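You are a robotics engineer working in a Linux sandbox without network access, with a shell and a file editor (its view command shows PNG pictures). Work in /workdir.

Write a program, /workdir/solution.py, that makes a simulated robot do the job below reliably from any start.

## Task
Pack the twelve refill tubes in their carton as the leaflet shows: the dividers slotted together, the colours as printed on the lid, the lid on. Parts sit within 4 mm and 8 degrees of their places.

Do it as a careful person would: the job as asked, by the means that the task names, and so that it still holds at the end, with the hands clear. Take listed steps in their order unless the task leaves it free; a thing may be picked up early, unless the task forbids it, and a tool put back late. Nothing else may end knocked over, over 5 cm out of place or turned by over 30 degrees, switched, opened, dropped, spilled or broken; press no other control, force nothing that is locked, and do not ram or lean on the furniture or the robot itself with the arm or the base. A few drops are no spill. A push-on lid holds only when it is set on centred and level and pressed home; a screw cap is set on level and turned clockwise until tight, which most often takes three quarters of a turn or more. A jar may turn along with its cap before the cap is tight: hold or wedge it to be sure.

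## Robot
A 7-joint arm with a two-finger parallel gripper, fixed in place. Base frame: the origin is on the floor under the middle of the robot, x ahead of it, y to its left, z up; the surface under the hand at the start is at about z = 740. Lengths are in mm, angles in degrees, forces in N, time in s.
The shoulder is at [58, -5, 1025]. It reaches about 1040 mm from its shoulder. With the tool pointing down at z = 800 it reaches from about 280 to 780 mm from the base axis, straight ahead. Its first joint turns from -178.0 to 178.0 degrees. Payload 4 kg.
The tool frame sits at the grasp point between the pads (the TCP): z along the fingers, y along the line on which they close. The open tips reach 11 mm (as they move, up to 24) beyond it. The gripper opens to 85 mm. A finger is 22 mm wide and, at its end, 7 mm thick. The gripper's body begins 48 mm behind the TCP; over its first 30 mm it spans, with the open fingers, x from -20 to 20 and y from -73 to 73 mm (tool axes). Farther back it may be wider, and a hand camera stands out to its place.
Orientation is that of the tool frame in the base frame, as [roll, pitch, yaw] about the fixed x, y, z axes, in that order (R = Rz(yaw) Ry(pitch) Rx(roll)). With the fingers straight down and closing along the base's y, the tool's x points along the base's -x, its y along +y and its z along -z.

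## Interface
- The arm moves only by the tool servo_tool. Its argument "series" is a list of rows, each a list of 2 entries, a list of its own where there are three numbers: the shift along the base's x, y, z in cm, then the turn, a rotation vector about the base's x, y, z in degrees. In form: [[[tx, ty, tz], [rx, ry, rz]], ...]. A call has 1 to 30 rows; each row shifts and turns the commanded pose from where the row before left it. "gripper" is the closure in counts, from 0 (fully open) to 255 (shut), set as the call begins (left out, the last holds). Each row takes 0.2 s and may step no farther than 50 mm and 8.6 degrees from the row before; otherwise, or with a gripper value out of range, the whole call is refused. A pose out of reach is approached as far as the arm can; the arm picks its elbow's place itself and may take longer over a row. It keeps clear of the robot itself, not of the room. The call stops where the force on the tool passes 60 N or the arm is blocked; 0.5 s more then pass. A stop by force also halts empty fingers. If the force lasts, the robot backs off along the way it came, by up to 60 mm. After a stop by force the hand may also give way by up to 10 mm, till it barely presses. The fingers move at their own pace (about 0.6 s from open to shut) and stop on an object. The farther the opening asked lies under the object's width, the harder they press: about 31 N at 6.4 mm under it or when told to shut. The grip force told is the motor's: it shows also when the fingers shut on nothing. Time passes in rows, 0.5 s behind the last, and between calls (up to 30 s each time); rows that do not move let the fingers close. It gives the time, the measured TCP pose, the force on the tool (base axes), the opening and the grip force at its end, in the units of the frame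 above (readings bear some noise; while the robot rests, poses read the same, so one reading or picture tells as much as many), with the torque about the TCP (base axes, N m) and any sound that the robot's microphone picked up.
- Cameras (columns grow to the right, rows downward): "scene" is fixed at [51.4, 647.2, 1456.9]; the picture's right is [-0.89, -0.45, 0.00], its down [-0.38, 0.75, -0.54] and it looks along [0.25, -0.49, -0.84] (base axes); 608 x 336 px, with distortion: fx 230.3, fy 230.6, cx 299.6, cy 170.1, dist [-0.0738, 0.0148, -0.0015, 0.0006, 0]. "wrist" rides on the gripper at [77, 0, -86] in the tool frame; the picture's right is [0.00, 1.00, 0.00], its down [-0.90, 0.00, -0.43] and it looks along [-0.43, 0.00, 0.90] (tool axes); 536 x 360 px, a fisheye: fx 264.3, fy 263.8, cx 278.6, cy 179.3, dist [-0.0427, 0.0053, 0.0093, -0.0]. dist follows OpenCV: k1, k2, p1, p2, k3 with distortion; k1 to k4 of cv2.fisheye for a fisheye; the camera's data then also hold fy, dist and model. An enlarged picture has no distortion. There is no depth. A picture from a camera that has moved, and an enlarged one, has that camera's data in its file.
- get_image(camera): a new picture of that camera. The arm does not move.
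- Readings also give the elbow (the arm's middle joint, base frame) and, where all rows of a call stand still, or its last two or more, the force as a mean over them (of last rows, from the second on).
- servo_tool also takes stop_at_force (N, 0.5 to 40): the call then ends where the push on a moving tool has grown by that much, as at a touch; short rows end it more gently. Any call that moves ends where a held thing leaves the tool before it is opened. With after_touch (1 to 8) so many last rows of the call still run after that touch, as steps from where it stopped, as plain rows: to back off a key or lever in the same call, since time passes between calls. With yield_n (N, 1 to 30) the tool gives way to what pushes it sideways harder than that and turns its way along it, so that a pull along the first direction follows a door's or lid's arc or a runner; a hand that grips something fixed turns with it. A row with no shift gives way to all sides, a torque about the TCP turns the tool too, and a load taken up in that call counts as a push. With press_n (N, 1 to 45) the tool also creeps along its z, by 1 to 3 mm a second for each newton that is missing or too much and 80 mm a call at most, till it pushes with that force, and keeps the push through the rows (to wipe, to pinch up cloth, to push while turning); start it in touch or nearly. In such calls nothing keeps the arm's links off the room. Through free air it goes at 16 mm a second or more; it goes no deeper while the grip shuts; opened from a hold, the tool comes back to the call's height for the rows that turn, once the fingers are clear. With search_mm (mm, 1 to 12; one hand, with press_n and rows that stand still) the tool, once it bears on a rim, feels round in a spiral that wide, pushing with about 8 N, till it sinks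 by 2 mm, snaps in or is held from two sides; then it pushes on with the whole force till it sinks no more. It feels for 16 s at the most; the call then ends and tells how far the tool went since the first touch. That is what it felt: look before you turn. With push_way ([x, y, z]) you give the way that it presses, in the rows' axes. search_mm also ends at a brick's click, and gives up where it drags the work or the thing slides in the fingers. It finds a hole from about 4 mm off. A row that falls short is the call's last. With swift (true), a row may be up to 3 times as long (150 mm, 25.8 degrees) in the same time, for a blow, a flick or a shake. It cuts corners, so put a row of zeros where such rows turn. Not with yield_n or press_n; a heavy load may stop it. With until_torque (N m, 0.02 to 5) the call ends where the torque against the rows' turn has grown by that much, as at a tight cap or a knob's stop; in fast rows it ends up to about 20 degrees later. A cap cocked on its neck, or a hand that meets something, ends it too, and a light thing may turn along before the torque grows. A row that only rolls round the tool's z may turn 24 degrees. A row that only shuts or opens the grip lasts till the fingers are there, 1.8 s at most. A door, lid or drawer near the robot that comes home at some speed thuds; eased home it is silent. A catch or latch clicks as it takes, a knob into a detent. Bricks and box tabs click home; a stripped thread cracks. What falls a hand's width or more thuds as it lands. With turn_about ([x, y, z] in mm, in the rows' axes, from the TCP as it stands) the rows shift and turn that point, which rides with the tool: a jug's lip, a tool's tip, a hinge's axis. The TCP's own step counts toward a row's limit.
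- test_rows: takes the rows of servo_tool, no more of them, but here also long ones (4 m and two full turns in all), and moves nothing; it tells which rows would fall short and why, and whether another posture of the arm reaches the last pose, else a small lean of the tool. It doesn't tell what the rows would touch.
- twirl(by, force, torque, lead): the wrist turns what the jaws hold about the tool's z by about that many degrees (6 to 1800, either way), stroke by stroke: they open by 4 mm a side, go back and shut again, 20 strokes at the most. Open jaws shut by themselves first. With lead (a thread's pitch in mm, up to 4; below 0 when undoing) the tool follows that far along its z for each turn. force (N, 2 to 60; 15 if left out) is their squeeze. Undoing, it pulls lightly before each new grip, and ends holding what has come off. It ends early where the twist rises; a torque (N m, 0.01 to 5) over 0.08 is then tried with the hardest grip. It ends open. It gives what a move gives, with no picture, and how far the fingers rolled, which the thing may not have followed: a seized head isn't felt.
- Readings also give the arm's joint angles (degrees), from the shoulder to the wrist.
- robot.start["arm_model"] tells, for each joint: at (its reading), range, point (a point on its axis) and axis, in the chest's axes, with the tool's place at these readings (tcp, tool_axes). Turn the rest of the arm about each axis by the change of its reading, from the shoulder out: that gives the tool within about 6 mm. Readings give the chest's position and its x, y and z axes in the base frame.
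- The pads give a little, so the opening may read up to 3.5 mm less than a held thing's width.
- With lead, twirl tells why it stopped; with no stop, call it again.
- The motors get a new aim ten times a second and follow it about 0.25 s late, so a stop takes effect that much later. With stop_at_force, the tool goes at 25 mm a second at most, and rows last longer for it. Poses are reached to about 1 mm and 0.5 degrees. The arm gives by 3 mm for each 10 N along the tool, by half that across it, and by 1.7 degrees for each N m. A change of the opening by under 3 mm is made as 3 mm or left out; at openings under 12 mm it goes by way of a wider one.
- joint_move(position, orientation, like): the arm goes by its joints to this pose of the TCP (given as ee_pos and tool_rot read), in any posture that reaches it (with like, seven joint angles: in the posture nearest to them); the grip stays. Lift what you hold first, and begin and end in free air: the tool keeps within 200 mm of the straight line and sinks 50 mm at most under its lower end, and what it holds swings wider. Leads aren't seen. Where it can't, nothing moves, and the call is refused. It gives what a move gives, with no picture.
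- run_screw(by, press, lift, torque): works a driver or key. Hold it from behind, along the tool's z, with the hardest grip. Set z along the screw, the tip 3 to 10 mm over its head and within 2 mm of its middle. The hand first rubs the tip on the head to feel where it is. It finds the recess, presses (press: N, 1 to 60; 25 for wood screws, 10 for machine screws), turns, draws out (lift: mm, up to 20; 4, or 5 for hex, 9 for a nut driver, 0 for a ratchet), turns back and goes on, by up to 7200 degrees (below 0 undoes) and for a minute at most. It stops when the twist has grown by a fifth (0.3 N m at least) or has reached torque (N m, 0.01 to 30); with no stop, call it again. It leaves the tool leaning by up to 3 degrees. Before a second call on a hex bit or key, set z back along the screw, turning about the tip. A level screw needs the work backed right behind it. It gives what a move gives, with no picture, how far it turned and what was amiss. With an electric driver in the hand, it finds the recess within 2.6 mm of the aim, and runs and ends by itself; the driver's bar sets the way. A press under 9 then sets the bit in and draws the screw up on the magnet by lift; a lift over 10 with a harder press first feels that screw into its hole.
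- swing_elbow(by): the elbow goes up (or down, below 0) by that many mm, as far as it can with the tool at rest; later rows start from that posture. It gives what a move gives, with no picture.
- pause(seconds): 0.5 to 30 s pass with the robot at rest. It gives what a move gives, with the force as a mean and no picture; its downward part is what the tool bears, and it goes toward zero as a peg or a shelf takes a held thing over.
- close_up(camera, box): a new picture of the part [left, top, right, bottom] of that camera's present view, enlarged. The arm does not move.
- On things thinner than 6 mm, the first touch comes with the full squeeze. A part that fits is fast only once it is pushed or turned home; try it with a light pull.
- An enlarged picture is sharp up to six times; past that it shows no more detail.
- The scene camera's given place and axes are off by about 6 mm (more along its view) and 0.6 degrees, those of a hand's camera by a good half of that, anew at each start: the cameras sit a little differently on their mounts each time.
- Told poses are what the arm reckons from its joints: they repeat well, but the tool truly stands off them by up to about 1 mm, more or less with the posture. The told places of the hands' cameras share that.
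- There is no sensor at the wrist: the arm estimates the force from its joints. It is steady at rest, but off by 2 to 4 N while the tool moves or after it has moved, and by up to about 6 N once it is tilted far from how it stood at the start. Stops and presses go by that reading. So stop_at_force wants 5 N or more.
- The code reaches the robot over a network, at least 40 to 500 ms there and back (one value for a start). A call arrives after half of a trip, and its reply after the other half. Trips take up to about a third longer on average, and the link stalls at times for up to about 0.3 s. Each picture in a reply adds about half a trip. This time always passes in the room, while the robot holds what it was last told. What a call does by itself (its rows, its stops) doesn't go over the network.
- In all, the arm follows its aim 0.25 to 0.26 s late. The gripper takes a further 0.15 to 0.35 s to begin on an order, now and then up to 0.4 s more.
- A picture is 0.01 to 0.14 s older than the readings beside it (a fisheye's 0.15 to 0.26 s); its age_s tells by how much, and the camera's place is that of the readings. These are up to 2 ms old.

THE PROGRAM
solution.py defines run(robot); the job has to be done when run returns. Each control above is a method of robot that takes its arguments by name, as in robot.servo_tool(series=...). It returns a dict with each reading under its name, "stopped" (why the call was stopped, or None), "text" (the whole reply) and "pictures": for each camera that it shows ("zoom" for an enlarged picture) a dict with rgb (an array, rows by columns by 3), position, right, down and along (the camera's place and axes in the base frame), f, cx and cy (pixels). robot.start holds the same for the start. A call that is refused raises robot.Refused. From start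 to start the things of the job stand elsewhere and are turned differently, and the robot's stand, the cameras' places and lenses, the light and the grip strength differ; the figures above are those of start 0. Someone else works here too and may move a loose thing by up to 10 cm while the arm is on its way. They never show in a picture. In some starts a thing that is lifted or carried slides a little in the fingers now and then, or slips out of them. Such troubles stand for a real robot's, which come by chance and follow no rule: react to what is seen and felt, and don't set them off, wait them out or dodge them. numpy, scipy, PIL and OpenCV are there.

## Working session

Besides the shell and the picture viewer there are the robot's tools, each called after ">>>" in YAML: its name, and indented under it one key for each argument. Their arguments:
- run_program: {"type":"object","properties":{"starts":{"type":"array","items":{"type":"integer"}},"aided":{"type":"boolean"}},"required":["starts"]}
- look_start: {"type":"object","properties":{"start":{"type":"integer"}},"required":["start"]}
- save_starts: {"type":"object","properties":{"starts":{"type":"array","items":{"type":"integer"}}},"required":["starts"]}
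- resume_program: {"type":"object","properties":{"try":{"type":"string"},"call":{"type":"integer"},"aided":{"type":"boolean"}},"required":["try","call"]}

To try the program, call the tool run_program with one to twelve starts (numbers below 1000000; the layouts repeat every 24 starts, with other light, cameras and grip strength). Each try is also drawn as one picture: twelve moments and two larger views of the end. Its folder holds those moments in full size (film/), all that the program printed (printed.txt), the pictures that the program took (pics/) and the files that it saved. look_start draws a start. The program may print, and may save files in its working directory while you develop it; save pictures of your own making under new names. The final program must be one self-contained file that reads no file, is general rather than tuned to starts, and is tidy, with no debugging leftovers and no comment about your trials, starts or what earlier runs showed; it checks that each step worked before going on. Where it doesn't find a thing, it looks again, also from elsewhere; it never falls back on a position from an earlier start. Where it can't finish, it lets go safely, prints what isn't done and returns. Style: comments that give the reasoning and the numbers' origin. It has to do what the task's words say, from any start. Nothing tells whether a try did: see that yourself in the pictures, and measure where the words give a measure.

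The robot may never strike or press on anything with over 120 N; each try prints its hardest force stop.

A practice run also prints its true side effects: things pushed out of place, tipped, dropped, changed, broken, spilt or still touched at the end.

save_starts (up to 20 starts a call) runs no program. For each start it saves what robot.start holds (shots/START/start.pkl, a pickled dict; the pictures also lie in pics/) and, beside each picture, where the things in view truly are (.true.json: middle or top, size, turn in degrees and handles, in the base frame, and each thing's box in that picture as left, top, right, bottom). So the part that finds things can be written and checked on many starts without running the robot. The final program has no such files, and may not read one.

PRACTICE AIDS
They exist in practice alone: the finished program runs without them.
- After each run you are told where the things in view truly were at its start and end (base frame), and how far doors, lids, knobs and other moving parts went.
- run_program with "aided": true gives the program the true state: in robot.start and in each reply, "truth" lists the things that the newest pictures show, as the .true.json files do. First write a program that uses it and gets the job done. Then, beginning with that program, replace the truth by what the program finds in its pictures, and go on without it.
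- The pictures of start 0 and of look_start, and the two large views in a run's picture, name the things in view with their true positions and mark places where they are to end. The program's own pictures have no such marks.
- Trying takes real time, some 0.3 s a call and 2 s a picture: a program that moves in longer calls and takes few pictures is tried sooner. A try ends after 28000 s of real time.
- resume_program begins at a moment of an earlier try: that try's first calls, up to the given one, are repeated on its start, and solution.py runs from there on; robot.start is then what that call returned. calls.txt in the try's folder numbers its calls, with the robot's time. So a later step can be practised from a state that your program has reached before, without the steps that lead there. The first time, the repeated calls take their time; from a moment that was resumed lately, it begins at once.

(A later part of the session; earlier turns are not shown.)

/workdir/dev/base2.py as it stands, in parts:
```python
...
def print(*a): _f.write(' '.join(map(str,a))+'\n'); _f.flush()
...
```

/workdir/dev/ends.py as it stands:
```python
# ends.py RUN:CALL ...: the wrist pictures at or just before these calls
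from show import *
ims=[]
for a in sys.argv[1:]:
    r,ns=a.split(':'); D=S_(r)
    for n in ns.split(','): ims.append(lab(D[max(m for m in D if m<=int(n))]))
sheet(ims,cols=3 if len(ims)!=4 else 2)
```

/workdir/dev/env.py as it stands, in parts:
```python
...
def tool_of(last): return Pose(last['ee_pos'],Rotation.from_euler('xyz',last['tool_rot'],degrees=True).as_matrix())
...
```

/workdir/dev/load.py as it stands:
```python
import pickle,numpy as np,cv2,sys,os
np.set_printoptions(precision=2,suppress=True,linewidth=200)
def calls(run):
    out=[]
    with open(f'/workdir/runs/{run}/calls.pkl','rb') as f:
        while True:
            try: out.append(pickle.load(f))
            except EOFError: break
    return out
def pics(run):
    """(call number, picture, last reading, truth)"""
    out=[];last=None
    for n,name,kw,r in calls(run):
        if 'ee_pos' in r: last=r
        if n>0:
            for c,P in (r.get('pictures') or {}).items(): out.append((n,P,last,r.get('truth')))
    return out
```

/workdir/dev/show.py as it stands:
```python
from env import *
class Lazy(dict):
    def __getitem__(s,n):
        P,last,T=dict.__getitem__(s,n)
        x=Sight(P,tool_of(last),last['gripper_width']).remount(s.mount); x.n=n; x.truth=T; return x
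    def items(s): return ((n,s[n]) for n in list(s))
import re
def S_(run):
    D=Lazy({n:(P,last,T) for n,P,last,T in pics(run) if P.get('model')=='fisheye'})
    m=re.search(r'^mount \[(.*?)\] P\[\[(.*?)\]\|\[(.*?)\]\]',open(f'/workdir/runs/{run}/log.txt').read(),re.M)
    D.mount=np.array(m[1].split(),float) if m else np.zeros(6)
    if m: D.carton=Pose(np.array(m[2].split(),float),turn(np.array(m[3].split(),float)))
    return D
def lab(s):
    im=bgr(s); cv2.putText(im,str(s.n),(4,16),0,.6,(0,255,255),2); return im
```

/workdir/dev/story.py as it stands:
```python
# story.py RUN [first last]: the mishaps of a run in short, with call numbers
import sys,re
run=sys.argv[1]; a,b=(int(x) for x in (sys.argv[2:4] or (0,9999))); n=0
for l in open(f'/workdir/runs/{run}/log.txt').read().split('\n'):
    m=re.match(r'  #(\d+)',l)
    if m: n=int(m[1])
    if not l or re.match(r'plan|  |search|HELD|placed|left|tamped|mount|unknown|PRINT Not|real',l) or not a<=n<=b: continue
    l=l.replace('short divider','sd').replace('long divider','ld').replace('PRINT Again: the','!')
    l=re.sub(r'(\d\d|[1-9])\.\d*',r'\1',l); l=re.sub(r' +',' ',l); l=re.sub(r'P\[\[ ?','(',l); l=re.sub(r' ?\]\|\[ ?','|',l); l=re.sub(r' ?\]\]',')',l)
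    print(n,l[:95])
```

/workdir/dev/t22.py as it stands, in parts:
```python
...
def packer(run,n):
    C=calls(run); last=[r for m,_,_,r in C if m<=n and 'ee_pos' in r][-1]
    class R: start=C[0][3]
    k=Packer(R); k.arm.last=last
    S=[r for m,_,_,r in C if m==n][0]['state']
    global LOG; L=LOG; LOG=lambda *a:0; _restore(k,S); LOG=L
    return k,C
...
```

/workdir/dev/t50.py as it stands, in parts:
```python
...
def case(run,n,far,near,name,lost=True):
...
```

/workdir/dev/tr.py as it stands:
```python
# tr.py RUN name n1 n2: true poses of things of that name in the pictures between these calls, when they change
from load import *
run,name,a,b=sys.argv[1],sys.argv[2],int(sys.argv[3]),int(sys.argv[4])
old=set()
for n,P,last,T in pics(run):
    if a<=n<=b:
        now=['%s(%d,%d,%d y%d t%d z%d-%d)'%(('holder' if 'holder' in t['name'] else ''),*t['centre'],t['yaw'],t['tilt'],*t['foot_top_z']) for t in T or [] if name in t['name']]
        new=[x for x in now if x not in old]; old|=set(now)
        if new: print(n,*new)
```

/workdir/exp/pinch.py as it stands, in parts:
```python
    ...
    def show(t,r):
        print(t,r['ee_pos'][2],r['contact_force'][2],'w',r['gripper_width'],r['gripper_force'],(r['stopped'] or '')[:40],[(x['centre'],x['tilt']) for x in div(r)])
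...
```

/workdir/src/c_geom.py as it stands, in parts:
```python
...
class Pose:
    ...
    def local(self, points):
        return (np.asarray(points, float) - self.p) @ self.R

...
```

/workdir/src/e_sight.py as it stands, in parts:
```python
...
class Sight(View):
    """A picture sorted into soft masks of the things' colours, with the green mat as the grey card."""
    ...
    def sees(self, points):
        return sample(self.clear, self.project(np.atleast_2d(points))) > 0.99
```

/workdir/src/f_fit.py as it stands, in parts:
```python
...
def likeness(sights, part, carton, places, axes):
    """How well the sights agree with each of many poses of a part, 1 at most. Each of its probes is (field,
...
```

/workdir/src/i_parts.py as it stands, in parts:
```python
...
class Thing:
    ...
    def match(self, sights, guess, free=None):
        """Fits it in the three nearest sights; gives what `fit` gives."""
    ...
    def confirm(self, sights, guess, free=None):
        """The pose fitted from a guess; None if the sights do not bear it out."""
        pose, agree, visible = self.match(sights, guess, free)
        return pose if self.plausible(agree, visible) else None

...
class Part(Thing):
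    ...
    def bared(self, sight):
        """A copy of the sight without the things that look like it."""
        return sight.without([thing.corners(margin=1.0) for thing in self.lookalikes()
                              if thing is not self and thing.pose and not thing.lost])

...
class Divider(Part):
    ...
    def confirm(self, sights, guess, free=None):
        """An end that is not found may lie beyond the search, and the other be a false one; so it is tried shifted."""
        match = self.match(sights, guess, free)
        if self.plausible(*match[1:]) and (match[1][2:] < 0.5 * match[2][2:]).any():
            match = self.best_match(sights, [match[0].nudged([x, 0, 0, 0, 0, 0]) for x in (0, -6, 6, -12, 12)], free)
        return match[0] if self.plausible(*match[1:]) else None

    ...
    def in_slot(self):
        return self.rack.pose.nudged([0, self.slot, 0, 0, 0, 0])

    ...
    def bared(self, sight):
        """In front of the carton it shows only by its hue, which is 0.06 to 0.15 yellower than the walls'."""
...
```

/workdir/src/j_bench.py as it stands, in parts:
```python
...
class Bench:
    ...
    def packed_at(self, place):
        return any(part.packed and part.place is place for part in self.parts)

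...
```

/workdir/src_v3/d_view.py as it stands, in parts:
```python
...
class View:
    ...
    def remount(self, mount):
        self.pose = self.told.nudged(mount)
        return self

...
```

```bash
cd /workdir/dev; python3 story.py 039_start7 | cut -c1-130 | head -24; python3 tr.py 039_start7 'short div' 0 260 | cut -c1-200 | tail -8; grep -n -A3 'def apart' ../src/c_geom.py; cat t22.py | head -30; cat t58.py
```

```text
0 way fault [2, 3, 3, 3, 3, 3, 3, 3, 3, 3, 3, 3, 3, 3, 3, 3, 3, 3, 3, 3]
21 TAKE sd (33 582 791|0. 0. 30) True
29 DROP sd
31 ! sd slipped out of the fingers
39 TAKE sd (33 582 791|0. 0. 30) True
55 TAKE sd (49 554 791|0. 0. 30) True
63 DROP sd
65 ! sd slipped out of the fingers
73 TAKE sd (47 552 791|0. 0. 29) True
89 TAKE sd (65 526 791|0. 0. 30) True
105 TAKE sd (81 499 791|0. 0. 29) True
114 DROP sd
116 ! sd slipped out of the fingers
124 TAKE sd (291 564 784|0. 0. 34) True
130 ! sd was not between the fingers
132 TAKE sd (292 564 784|0. 0. 34) True
137 ! sd was not between the fingers
139 TAKE sd (292 563 784|0. 0. 34) True
144 ! sd was not between the fingers
146 TAKE sd (292 563 784|0. 0. 34) True
151 ! sd was not between the fingers
153 TAKE sd (291 564 784|0. 0. 34) True
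158 ! sd was not between the fingers
160 TAKE sd (292 563 784|0. 0. 34) True
184 (361,462,763 y35 t0 z743-783)
191 (385,426,763 y34 t0 z743-783) (336,498,763 y34 t0 z743-783)
198 (361,462,763 y34 t0 z743-783)
214 (336,499,763 y34 t0 z743-783) (301,550,784 y34 t90 z783-786)
228 (361,463,763 y34 t0 z743-783) (302,550,784 y34 t90 z783-786)
235 (385,427,763 y34 t0 z743-783)
242 (302,551,784 y34 t90 z783-786)
249 (336,500,763 y34 t0 z743-783)
84:def apart(a, b):
85-    """How far two poses differ, with a degree counted as 2 mm, as at a long part's end."""
86-    return float(np.linalg.norm(a.p - b.p) + 2 * np.linalg.norm(turn_of(a.R @ b.R.T)))
87-
# replays the way faults
from env import *
import re,os,time
src=open('/workdir/dev/rec.py').read(); exec(src[src.index('def _things'):src.index('class Rec')])
def packer(run,n):
    C=calls(run); last=[r for m,_,_,r in C if m<=n and 'ee_pos' in r][-1]
    class R: start=C[0][3]
    k=Packer(R); k.arm.last=last
    S=[r for m,_,_,r in C if m==n][0]['state']
    global LOG; L=LOG; LOG=lambda *a:0; _restore(k,S); LOG=L
    return k,C
if __name__=='__main__':
  for run in sorted(os.listdir('/workdir/runs')):
    if run[:3] not in ('024','029'): continue
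    L=open(f'/workdir/runs/{run}/log.txt').read().split('\n')
    for i,l in enumerate(L):
        if l.startswith('way fault'):
            n=int(re.match(r'  #(\d+)',L[i+1]).group(1)); k,C=packer(run,n); k.arm.last=[r for m,_,_,r in C if m<n and 'ee_pos' in r][-1]
            m=n
            while len(C[m][2].get('series',[]))==30: m+=1
            end=tool_of(C[m][3]); b=k.bench; t=time.time()
            print(run,n,l,end=' -> '); P=b.way_across(k.arm,b.lifted(k.arm.tool,k.arm.opening),b.lifted(end,k.arm.opening))
            Q=np.array([k.reach.posture(p) for p in P]); print(len(P),'z',round(max(p.p[2] for p in P)),'min',Q.min(0).round(),'max',Q.max(0).round(),'%.1fs'%(time.time()-t))
from t50 import *
import env
def why(run,n,snap=True):
    k,C=packer(run,n); b=k.bench; L=env.LOG; env.LOG=lambda *a:0
    part=[p for p in b.parts if p.known and not p.packed and not p.is_ready()][0]
    gap=lowest(part.body,part.pose)-b.table
    if gap<4 and snap: part.pose=part.pose.shifted(-UP*gap)
    R=list(b.rests(part)); props=R[1][0]
    pts=b.around(part); o=[]
    for cost,g in part.grips(part.pose):
        t,turned=b.best_take(part,part.pose,g,pts,np.inf)
        if turned: o.append((g.width,round(g.p[0]),round(t),[round(b.best_put(part,part.settled(turned),T,d)[0],0) for T,d in R]))
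    print(run,n,part.pose,'gap %.1f'%gap,'rests',len(R[0][0]),len(props),'of',len(part.rests()[1]),'takes',len(o),str(o).replace('np.float64','')[:200])
    env.LOG=L
    return k,part
if __name__=='__main__':
  for run in sys.argv[1:]:
    L=open(f'/workdir/runs/{run}/log.txt').read().split('\n')
    for i,l in enumerate(L):
        if l.startswith('SLIDE') and L[i+1].startswith('  #'): why(run,int(re.match(r'  #(\d+)',L[i+1]).group(1)))
```

```bash
cd /workdir/dev; cat t50.py; cat env.py; cat rec.py | head -70
```

```text
from t22 import *
import show, t22
def case(run,n,far,near,name,lost=True):
    k,C=packer(run,n); D=show.S_(run); b=k.bench
    def mk(m):
        P,last,T=dict.__getitem__(D,m); s=Sight(P,tool_of(last),last['gripper_width']).remount(k.mount); s.truth=T; return s
    part=[p for p in b.parts if p.lost and name in p.name][0]
    S=[mk(m) for m in far]; N=[mk(m) for m in near]
    t=time.time()
    part.search(S,Plan(part.pose.p,450,2.5))
    if part.lost: part.search_fallen(S,lambda p,w:(print('look at',p),N or S)[1])
    T=[x for s in S+N for x in (s.truth or []) if name in x['name']]
    c=part.pose(part.body[0].mean(0))
    print('==>',run,n,part.known,'c',c,'yaw %.1f tilt %.1f'%(part.pose.yaw,part.pose.tilt),'%.1fs'%(time.time()-t))
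    if T:
        x=min(T,key=lambda x:np.linalg.norm(x['centre']-c)); print('    true',x['centre'],x['yaw'],x['tilt'],x['foot_top_z'])
    return k,part
if __name__=='__main__':
    import env
    case('037_start27',79,[81,83],[],'short div')
    case('037_start31',70,[72,74],[76,78,80],'short div')
    case('037_start47',100,[102,104],[106,108,110],'short div')
import glob
from load import *
from sheet import sheet
for _f in sorted(glob.glob('/workdir/src/*.py')): exec(compile(open(_f).read(),_f,'exec'))
def LOG(*a): print(*a)
def tool_of(last): return Pose(last['ee_pos'],Rotation.from_euler('xyz',last['tool_rot'],degrees=True).as_matrix())
def sights(run):
    out=[]
    for n,P,last,T in pics(run):
        if P.get('model')!='fisheye': continue
        t=tool_of(last)
        s=Sight(P,t,last['gripper_width']); s.n=n; s.truth=T; out.append(s)
    return out
def bgr(s): return s.rgb[...,::-1].copy()
def dots(im,px,c=(0,255,255),k=1):
    for p in np.reshape(px,(-1,2)): cv2.circle(im,tuple(((p+.5)*k*16-8).astype(int).tolist()),12,c,-1,cv2.LINE_AA,4)
    return im
def paint(s):
    F=s.fields; o=np.zeros((s.height,s.width,3),np.float32)
    for k,c in dict(red=(0,0,255),blue=(255,60,0),yellow=(0,255,255),card=(40,90,140),mat=(0,90,0),white=(255,255,255)).items(): o+=F[k][...,None]*c
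    return np.clip(o*(0.25+.75*s.clear[...,None])+(1-s.clear[...,None])*(60,0,60),0,255).astype(np.uint8)
SET=(0,1,4,5,10,14,15,17,22,23)
Pose.__repr__=lambda x:'P[%s|%s]' % (np.round(x.p, 1), np.round(turn_of(x.R), 1))

# ======== development only
import pickle as _pk, time as _tm
_f = open('log.txt', 'w')
def LOG(*a):
    with np.printoptions(precision=2, suppress=True, linewidth=200):
        _f.write(' '.join(('%.2f' % x if isinstance(x, float) and abs(x) < 1 else '%.1f' % x if isinstance(x, float) else 'P[%s|%s]' % (np.round(x.p, 1), np.round(turn_of(x.R), 1)) if isinstance(x, Pose) else str(x)) for x in a) + '\n'); _f.flush()
_P = []
_init = Packer.__init__
def _new(s, robot): _init(s, robot); _P.append(s)
Packer.__init__ = _new
def _things(b): return b.parts + [b.carton, b.leaflet, *b.racks]
def _pp(p): return p and (p.p.tolist(), p.R.tolist())
def _state():
    if not _P: return None
    k = _P[0]; b = k.bench
    return dict(things=[(_pp(t.pose), bool(t.known), bool(t.packed), bool(t.lost), t.places.index(t.place) if getattr(t, 'place', None) else None) for t in _things(b)],
                colours=b.lid.colours, home=_pp(b.lid.home), table=float(b.table), bare=b.bare is not None and b.bare.tolist(), brink=b.brink is not None and b.brink.tolist(), slots=[d.slot for d in b.dividers], mount=k.mount.tolist(), mat=k.mat is not None and k.mat.tolist(),
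                held=b.held and b.parts.index(b.held), grip=b.grip and (_pp(b.grip), b.grip.width, b.grip.spread, b.grip.release))
def _restore(k, S):
    b = k.bench; P = lambda p: p and Pose(*p)
    for t, (pose, t.known, t.packed, t.lost, place) in zip(_things(b), S['things']):
        t.pose = P(pose)
        if place is not None: t.place = t.places[place]
    b.lid.colours, b.lid.home, b.table, b.bare = S['colours'], P(S['home']), S['table'], np.array(S['bare'])
    b.brink = np.array(S.get('brink') or [[[-2e3,-2e3]],[[2e3,-2e3]],[[2e3,2e3]],[[-2e3,2e3]]], np.float32)
    for d, slot in zip(b.dividers, S.get('slots', [])): d.slot = slot
    k.mount, k.mat = np.array(S['mount']), np.array(S['mat'])
    if S['held'] is not None: b.held, b.grip = b.parts[S['held']], Grip(P(S['grip'][0]), *S['grip'][1:])
    LOG('mount', k.mount, b.carton.pose)
class Rec:
    def __init__(s, robot):
        s._r = robot; s.start = robot.start; s.Refused = robot.Refused; s.n = 0; s.last = robot.start
        s.f = open('calls.pkl', 'wb'); _pk.dump((0, 'start', {}, dict(robot.start)), s.f); s.f.flush()
    def __getattr__(s, name):
        def call(**kw):
            s.n += 1
            r = getattr(s._r, name)(**kw)
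            _pk.dump((s.n, name, kw, dict(r, state=_state())), s.f); s.f.flush()
            if 'ee_pos' in r:
                extra = [l for l in r['text'].split('\n') if not l.startswith(('time_s', 'ee_pos', 'tool_rot', 'contact_f', 'ft_t', 'gripper_', 'joint', 'elbow', 'chest', 'mean force'))]
                LOG('  #%d' % s.n, name[:5], len(kw.get('series', [])), ' '.join('%s=%s' % (k[:4], v) for k, v in kw.items() if k != 'series'), 't%.0f' % r['time_s'], *r['ee_pos'], '|', *[int(x) for x in r['tool_rot']], 'F', *[int(x) for x in r['contact_force']], 'w', r['gripper_width'], 'g%d' % r['gripper_force'], 'q', *[int(q) for q in r['joint angles']], ' | '.join(e[:110] for e in extra))
            else:
                LOG('  #%d' % s.n, name, kw.get('camera', ''))
            return r
        return call
_run = run
def run(robot):
    import builtins, traceback
    def _p(*a): LOG('PRINT', *a); builtins.print(*a)
    globals()['print'] = _p
    t = _tm.time()
    try: _run(Rec(robot))
    except Exception: LOG(traceback.format_exc()); raise
    finally: LOG('real', _tm.time() - t, 'cpu', _tm.process_time())
```

```bash
cd /workdir/dev; cat > t60.py <<'E'
# likeness of quick confirms after a slip
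from t22 import *
import show, env, t22
def quiet(*a): pass
def events(run):
    n=0; out=[]
    for l in open(f'/workdir/runs/{run}/log.txt'):
        m=re.match(r'  #(\d+)',l)
        if m: n=int(m[1])
        if 'divider slipped' in l: out.append(n)
    return out
def setup(run,ns):
    k,C=packer(run,ns[-1]); D=show.S_(run)
    def mk(m):
        P,last,T=dict.__getitem__(D,m); s=Sight(P,tool_of(last),last['gripper_width']).remount(k.mount); s.truth=T; return s
    return k,[mk(m) for m in ns]
def truth(S,c,name='divider'):
    T=[x for s in S for x in (s.truth or []) if name in x['name'] and 'holder' not in x['name']]
    x=min(T,key=lambda x:np.linalg.norm(x['centre']-c)); return '(%d,%d,%d y%d t%d)'%(*x['centre'],x['yaw'],x['tilt'])
if __name__=='__main__':
  env.LOG=t22.LOG=quiet
  for run in sys.argv[1:]:
    ns=sorted(show.S_(run))
    for n in events(run):
        after=[m for m in ns if m>n][2:5]
        k,S=setup(run,after); b=k.bench
        for part in [p for p in b.dividers if p.lost]:
            B=[part.bared(s) for s in S]
            for i,g in enumerate([part.in_slot()]+[b.carton.pose*p for p in part.places if not b.packed_at(p)]):
                p=part.confirm(S,g)
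                if p: print(run,n,i,'off',g.local(p.p).round(1),'like %.2f'%likeness(B,part,b.carton,p.p[None],p.R[None])[0],p(part.body[0].mean(0)).round(),truth(S,p(part.body[0].mean(0))))
E
python3 t60.py 038_start{0,1,2,3,4,5} 039_start{0,1,2,5,6,7} 2>&1 | tail -30
```

```text
(no output)
```

```bash
cd /workdir/dev; python3 story.py 039_start5 | cut -c1-130 | head -24;  python3 story.py 039_start6 | cut -c1-130 | head -16; python3 story.py 039_start1 | cut -c1-130 | head -16
```

```text
20 TAKE sd (397 539 790|0. 0. -10) True
36 TAKE sd (391 507 790|0. 0. -10) True
45 DROP sd
47 ! sd slipped out of the fingers
55 hunt sd (555 229 782|77 41 -27) 0.45
61 hunt sd (553 229 776|87 42 -29) 0.41
61 fallen (549 268 778|-33 -99 -96) [40 48 13 13] [59 61 32 16] 0.92
61 TAKE sd (386 474 790|0. 0. -10) True
81 TAKE sd (380 443 790|0. 0. -10) True
89 DROP sd
91 ! sd slipped out of the fingers
99 TAKE sd (379 443 790|0. 0. -10) True
119 TAKE sd (374 412 790|0. 0. -10) True
135 shove (549 268 781|-86 29 41) 32 (500 240 839|179 14 0.) (532 245 839|179 14 0.)
140 ! sd could not be taken where it lay
148 hunt sd (553 268 780|-37 -97 -103) 0.42
154 hunt sd (550 268 784|-38 -94 -103) 0.39
154 fallen (551 268 779|-34 -100 -98) [38 42 17 14] [59 60 32 16] 0.94
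154 shove (551 268 780|-85 29 39) 14 (500 240 838|179 12 0.) (615 256 838|179 12 0.)
160 ! sd could not be taken where it lay
168 hunt sd (554 228 779|83 40 -29) 0.42
174 hunt sd (549 268 777|-32 -99 -94) 0.39
174 fallen (551 268 778|-34 -99 -97) [40 43 13 14] [60 61 32 17] 0.97
174 shove (551 268 780|-86 29 40) 32 (501 240 838|179 13 0.) (533 245 838|179 13 0.)
20 TAKE sd (-74 620 790|0. 0. 41) True
29 DROP sd
31 ! sd slipped out of the fingers
39 hunt sd (211 452 793|-10 -9 137) 0.38
45 hunt sd (155 539 781|62 61 -0.6) 0.38
45 fallen (156 538 783|59 62 -0.1) [40 46 14 19] [58 58 22 33] 0.85
45 TAKE sd (-52 595 790|0. 0. 41) True
53 DROP sd
55 ! sd slipped out of the fingers
63 TAKE sd (-53 596 790|0. 0. 41) True
79 TAKE sd (-31 571 790|0. 0. 41) True
88 DROP sd
90 ! sd slipped out of the fingers
99 hunt sd (62 565 790|17 28 34) 0.50
105 hunt sd (63 567 791|13 28 34) 0.54
105 fallen (61 567 790|13 24 34) [45 64 11 33] [48 67 13 33] 0.97
0 way fault [1, 2, 2, 2, 2, 2, 2, 2, 2, 2, 2, 2, 2, 2, 2, 2, 2, 2, 2, 2]
21 TAKE sd (-45 734 791|0. 0. 39) True
37 TAKE sd (-24 710 791|0. 0. 39) True
46 DROP sd
48 ! sd slipped out of the fingers
56 hunt sd (240 622 778|-7 19 -130) 0.43
62 hunt sd (241 623 778|-9 17 -130) 0.49
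62 fallen (240 624 779|-7 13 -131) [20 48 15 18] [28 48 18 22] 0.91
62 TAKE sd (-3 684 791|0. 0. 39) True
70 DROP sd
72 ! sd slipped out of the fingers
80 TAKE sd (-4 682 791|0. 0. 39) True
96 TAKE sd (17 659 791|0. 0. 39) True
112 TAKE sd (37 634 791|0. 0. 39) True
120 DROP sd
122 ! sd slipped out of the fingers
```

```bash
cd /workdir/dev; grep -A12 'slipped' ../runs/039_start7/log.txt | grep -E '#|fit' | cut -c1-90 | head -12; python3 ends.py 039_start5:57,59,61 039_start6:43 039_start1:60,58
```

```text
  #32 servo 13  t73 359.8 410.2 1053.9 | -179 -28 53 F 0 -1 -1 w 0.00 g22 q 65 9 14 102 -4
  #33 get_image wrist
  fit carton [ 0.35 -0.71  0.  ] [ 0.    0.   -0.85] [43 29 16 24] [43 29 16 24] True
  #34 servo 12  t78 79.4 555.7 926.3 | 179 0 12 F 0 0 1 w 0.00 g22 q 98 39 19 73 -13 69 -6
  #35 get_image wrist
  #36 servo 16  t82 40.7 443.3 926.8 | 179 -20 92 F 0 0 -1 w 0.00 g23 q 82 15 -12 117 8 27
  #37 get_image wrist
  #38 servo 16  t86 -10.6 550.7 926.5 | -179 0 172 F 0 -2 0 w 0.00 g22 q 80 43 -32 72 22 7
  #39 get_image wrist
  fit short divider [ 0.28 -0.16  0.  ] [ 0.    0.   -0.18] [33 42 10 15] [33 42 10 15] Tr
  #66 servo 12  t139 359.7 410.3 1054.0 | 179 -27 54 F 1 0 0 w 0.00 g22 q 56 9 2 101 -1 41
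  #67 get_image wrist
```

View /workdir/tmp/a.png

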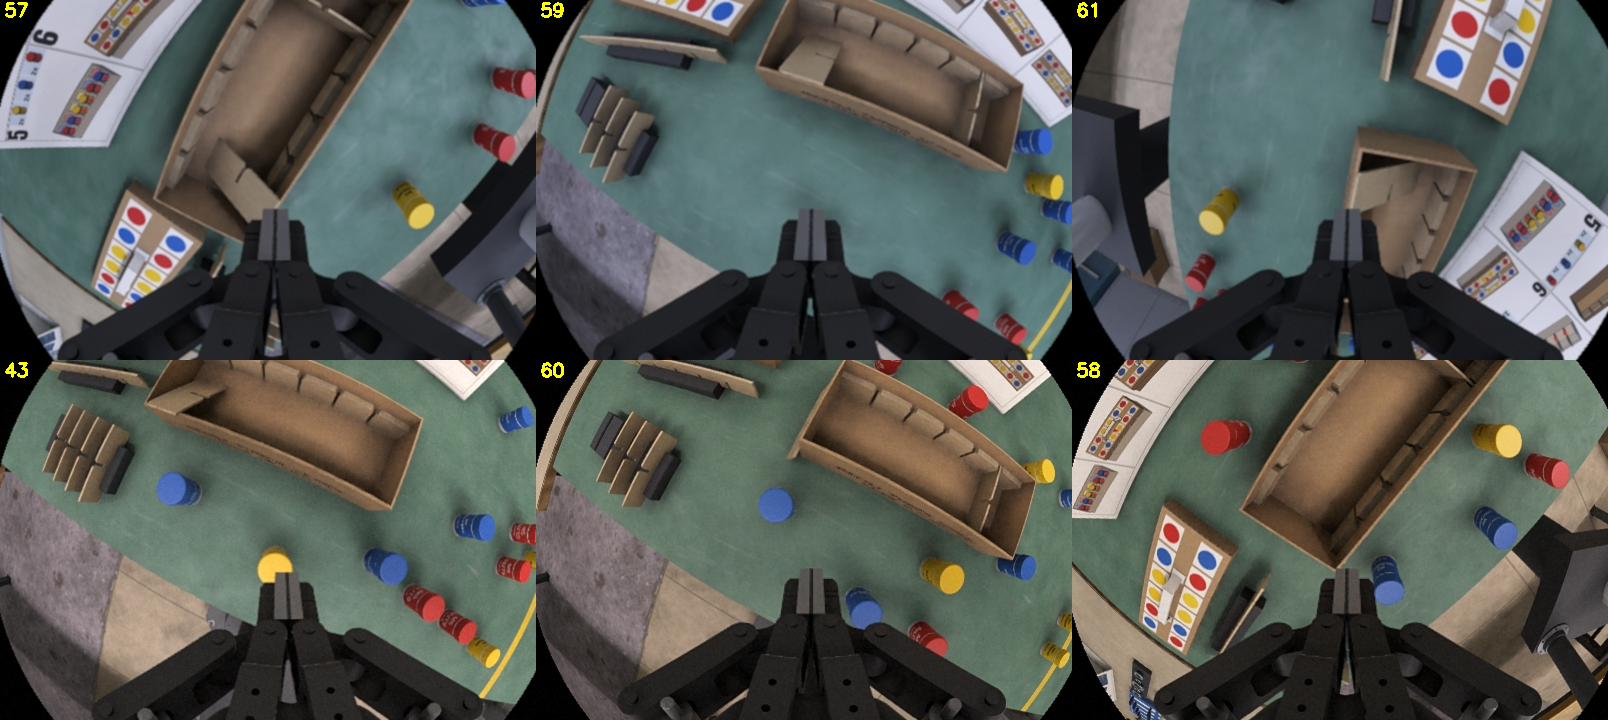

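```bash
cd /workdir/dev; sed -i 's/\[m for m in ns if m>n\]\[2:5\]/[m for m in ns if m>n][1:4]/' t60.py; python3 t60.py 038_start{0,1,2,3,4,5} 039_start{0,1,2,5,6,7} 2>&1 | tail -30; grep -n -A12 'def hand_axes\|^def aligning\|^class Pose' ../src/c_geom.py | head -90
```

```text
039_start1 72 0 off [-2.  -0.2  0. ] like 0.54 [ -5. 682. 771.] (-5,682,770 y39 t0)
039_start1 122 0 off [ 1.8 -0.2  0. ] like 0.44 [ 40. 634. 771.] (40,633,770 y39 t0)
039_start5 91 0 off [ 0.2 -0.3  0. ] like 0.48 [379. 444. 770.] (379,444,770 y-10 t0)
039_start6 55 0 off [ 0.2 -0.2  0. ] like 0.44 [-54. 596. 770.] (-53,597,770 y41 t0)
039_start7 31 0 off [ 0.3 -0.2  0. ] like 0.50 [ 34. 583. 772.] (32,581,770 y30 t0)
039_start7 65 0 off [-3.1 -0.7  0. ] like 0.50 [ 48. 552. 772.] (46,551,770 y30 t0)
039_start7 116 2 off [-0.2  6.9  0. ] like 0.11 [292. 564. 765.] (301,548,784 y34 t90)
37:def aligning(a, b):
38-    """Rotation matrix that turns one direction into another the short way."""
39-    return turn(unit(np.cross(a, b)) * angle_between(a, b))
40-
41-
42:class Pose:
43-    """A place and an orientation; called on points, it carries them to the outer frame."""
44-
45-    def __init__(self, p=(0, 0, 0), R=np.eye(3)):
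46-        self.p, self.R = np.array(p, float), np.array(R, float)
47-
48-    @staticmethod
49-    def flat(x, y, z, yaw):
50-        return Pose((x, y, z), turn((0, 0, yaw)))
51-
52-    def __call__(self, points):
53-        return np.asarray(points, float) @ self.R.T + self.p
54-
--
89:def hand_axes(yaw, lean=0.0, toward=0.0):
90-    """Tool axes: fingers down, camera on the side `yaw`, tips swung by `lean` `toward` a bearing."""
91-    return turn(lean * heading(toward - 90)) @ turn((0, 0, yaw)) @ FINGERS_DOWN
92-
93-
94-def lean_and_yaw(R):
95-    """The reverse of hand_axes, with the lean as a rotation vector that turns along with the yaw."""
96-    lean = turn_of(aligning(-UP, R[:, 2]))
97-    yaw = bearing(turn(-lean) @ R[:, 0])
98-    return lean @ turn((0, 0, yaw)), yaw
```

```bash
cd /workdir/dev; cp -r ../src ../src_v4; cat > t61.py <<'E'
from t60 import *
import t50
env.LOG=t22.LOG=t50.LOG=quiet
k,S=setup('039_start7',[120,122,124]); b=k.bench
for d in b.dividers:
    if d.packed:
        d.packed=False; p=d.place; d.pose=b.carton.pose*p; d.lost=True
        print('in groove %.2f'%likeness([d.bared(s) for s in S],d,b.carton,d.pose.p[None],d.pose.R[None])[0], S[0].sees(d.pose(d.shape)).mean()); d.packed=True; d.lost=False
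t50.case('039_start5',55,[51,53,55],[57,59,61],'short div')
t50.case('039_start6',39,[35,37,39],[41,43,45],'short div')
t50.case('039_start1',56,[52,54,56],[58,60,62],'short div')
E
python3 t61.py; sed -n 1,36p ../src/c_geom.py; sed -n 55,84p ../src/c_geom.py; cat ../src/a_head.py
```

```text
in groove 0.02 1.0
in groove 0.06 1.0
in groove 0.05 1.0
look at [551.57 248.53 781.61]
==> 039_start5 55 True c [552.61 249.12 780.41] yaw 9.3 tilt 88.4 5.0s
    true [554.0, 249.0, 778.0] 7.0 90 [743.0, 813.0]
look at [215.03 454.38 774.14]
==> 039_start6 39 True c [142.34 552.7  782.  ] yaw 41.7 tilt 94.4 5.0s
    true [145.0, 553.0, 780.0] 41.0 87 [743.0, 817.0]
look at [236.93 626.22 759.63]
==> 039_start1 56 True c [237.45 627.3  762.  ] yaw 48.1 tilt 12.5 4.4s
    true [238.0, 626.0, 759.0] 48.0 17 [740.0, 779.0]

# ---------------------------------------------------------------- geometry

ALONG, ACROSS, UP = np.eye(3)
FINGERS_DOWN = np.diag([1.0, -1.0, -1.0])


def wrap(angle, period=360.0):
    return (angle + period / 2) % period - period / 2


def unit(v):
    return v / np.maximum(np.linalg.norm(v, axis=-1, keepdims=True), 1e-9)


def heading(angle):
    return np.array([np.cos(np.radians(angle)), np.sin(np.radians(angle)), 0.0])


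def bearing(v):
    return float(np.degrees(np.arctan2(v[1], v[0])))


def turn(vector):
    """Rotation matrix of a rotation vector given in degrees."""
    return cv2.Rodrigues(np.radians(np.asarray(vector, float)))[0]


def turn_of(matrix):
    return np.degrees(Rotation.from_matrix(matrix).as_rotvec())


def angle_between(a, b):
    return float(np.degrees(np.arccos(np.clip(unit(a) @ unit(b), -1, 1))))


    def __mul__(self, other):
        return Pose(self(other.p), self.R @ other.R)

    def inverse(self):
        return Pose(-self.p @ self.R, self.R.T)

    def local(self, points):
        return (np.asarray(points, float) - self.p) @ self.R

    def shifted(self, by):
        return Pose(self.p + by, self.R)

    def nudged(self, six):
        """Shifted and turned along and about its own axes."""
        return self * Pose(six[:3], turn(six[3:]))

    def moved(self, six):
        """Shifted and turned along and about the outer axes."""
        return Pose(self.p + six[:3], turn(six[3:]) @ self.R)

    @property
    def yaw(self):
        return bearing(self.R[:, 0])

    @property
    def tilt(self):
        return angle_between(self.R[:, 2], UP)


def apart(a, b):
"""Pack twelve refill tubes in their carton: short dividers, long divider, tubes, lid.

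Lengths are in mm, angles in degrees, forces in N. Things are found by fitting their
known shapes to the wrist camera's pictures; every part is looked at just before it is
taken, again in the hand over the carton, and once more after it is let go.
"""
from bisect import bisect_left
from copy import copy
from itertools import product

import cv2
import numpy as np
from scipy import ndimage
from scipy.optimize import least_squares
from scipy.spatial import cKDTree
from scipy.spatial.transform import Rotation
```

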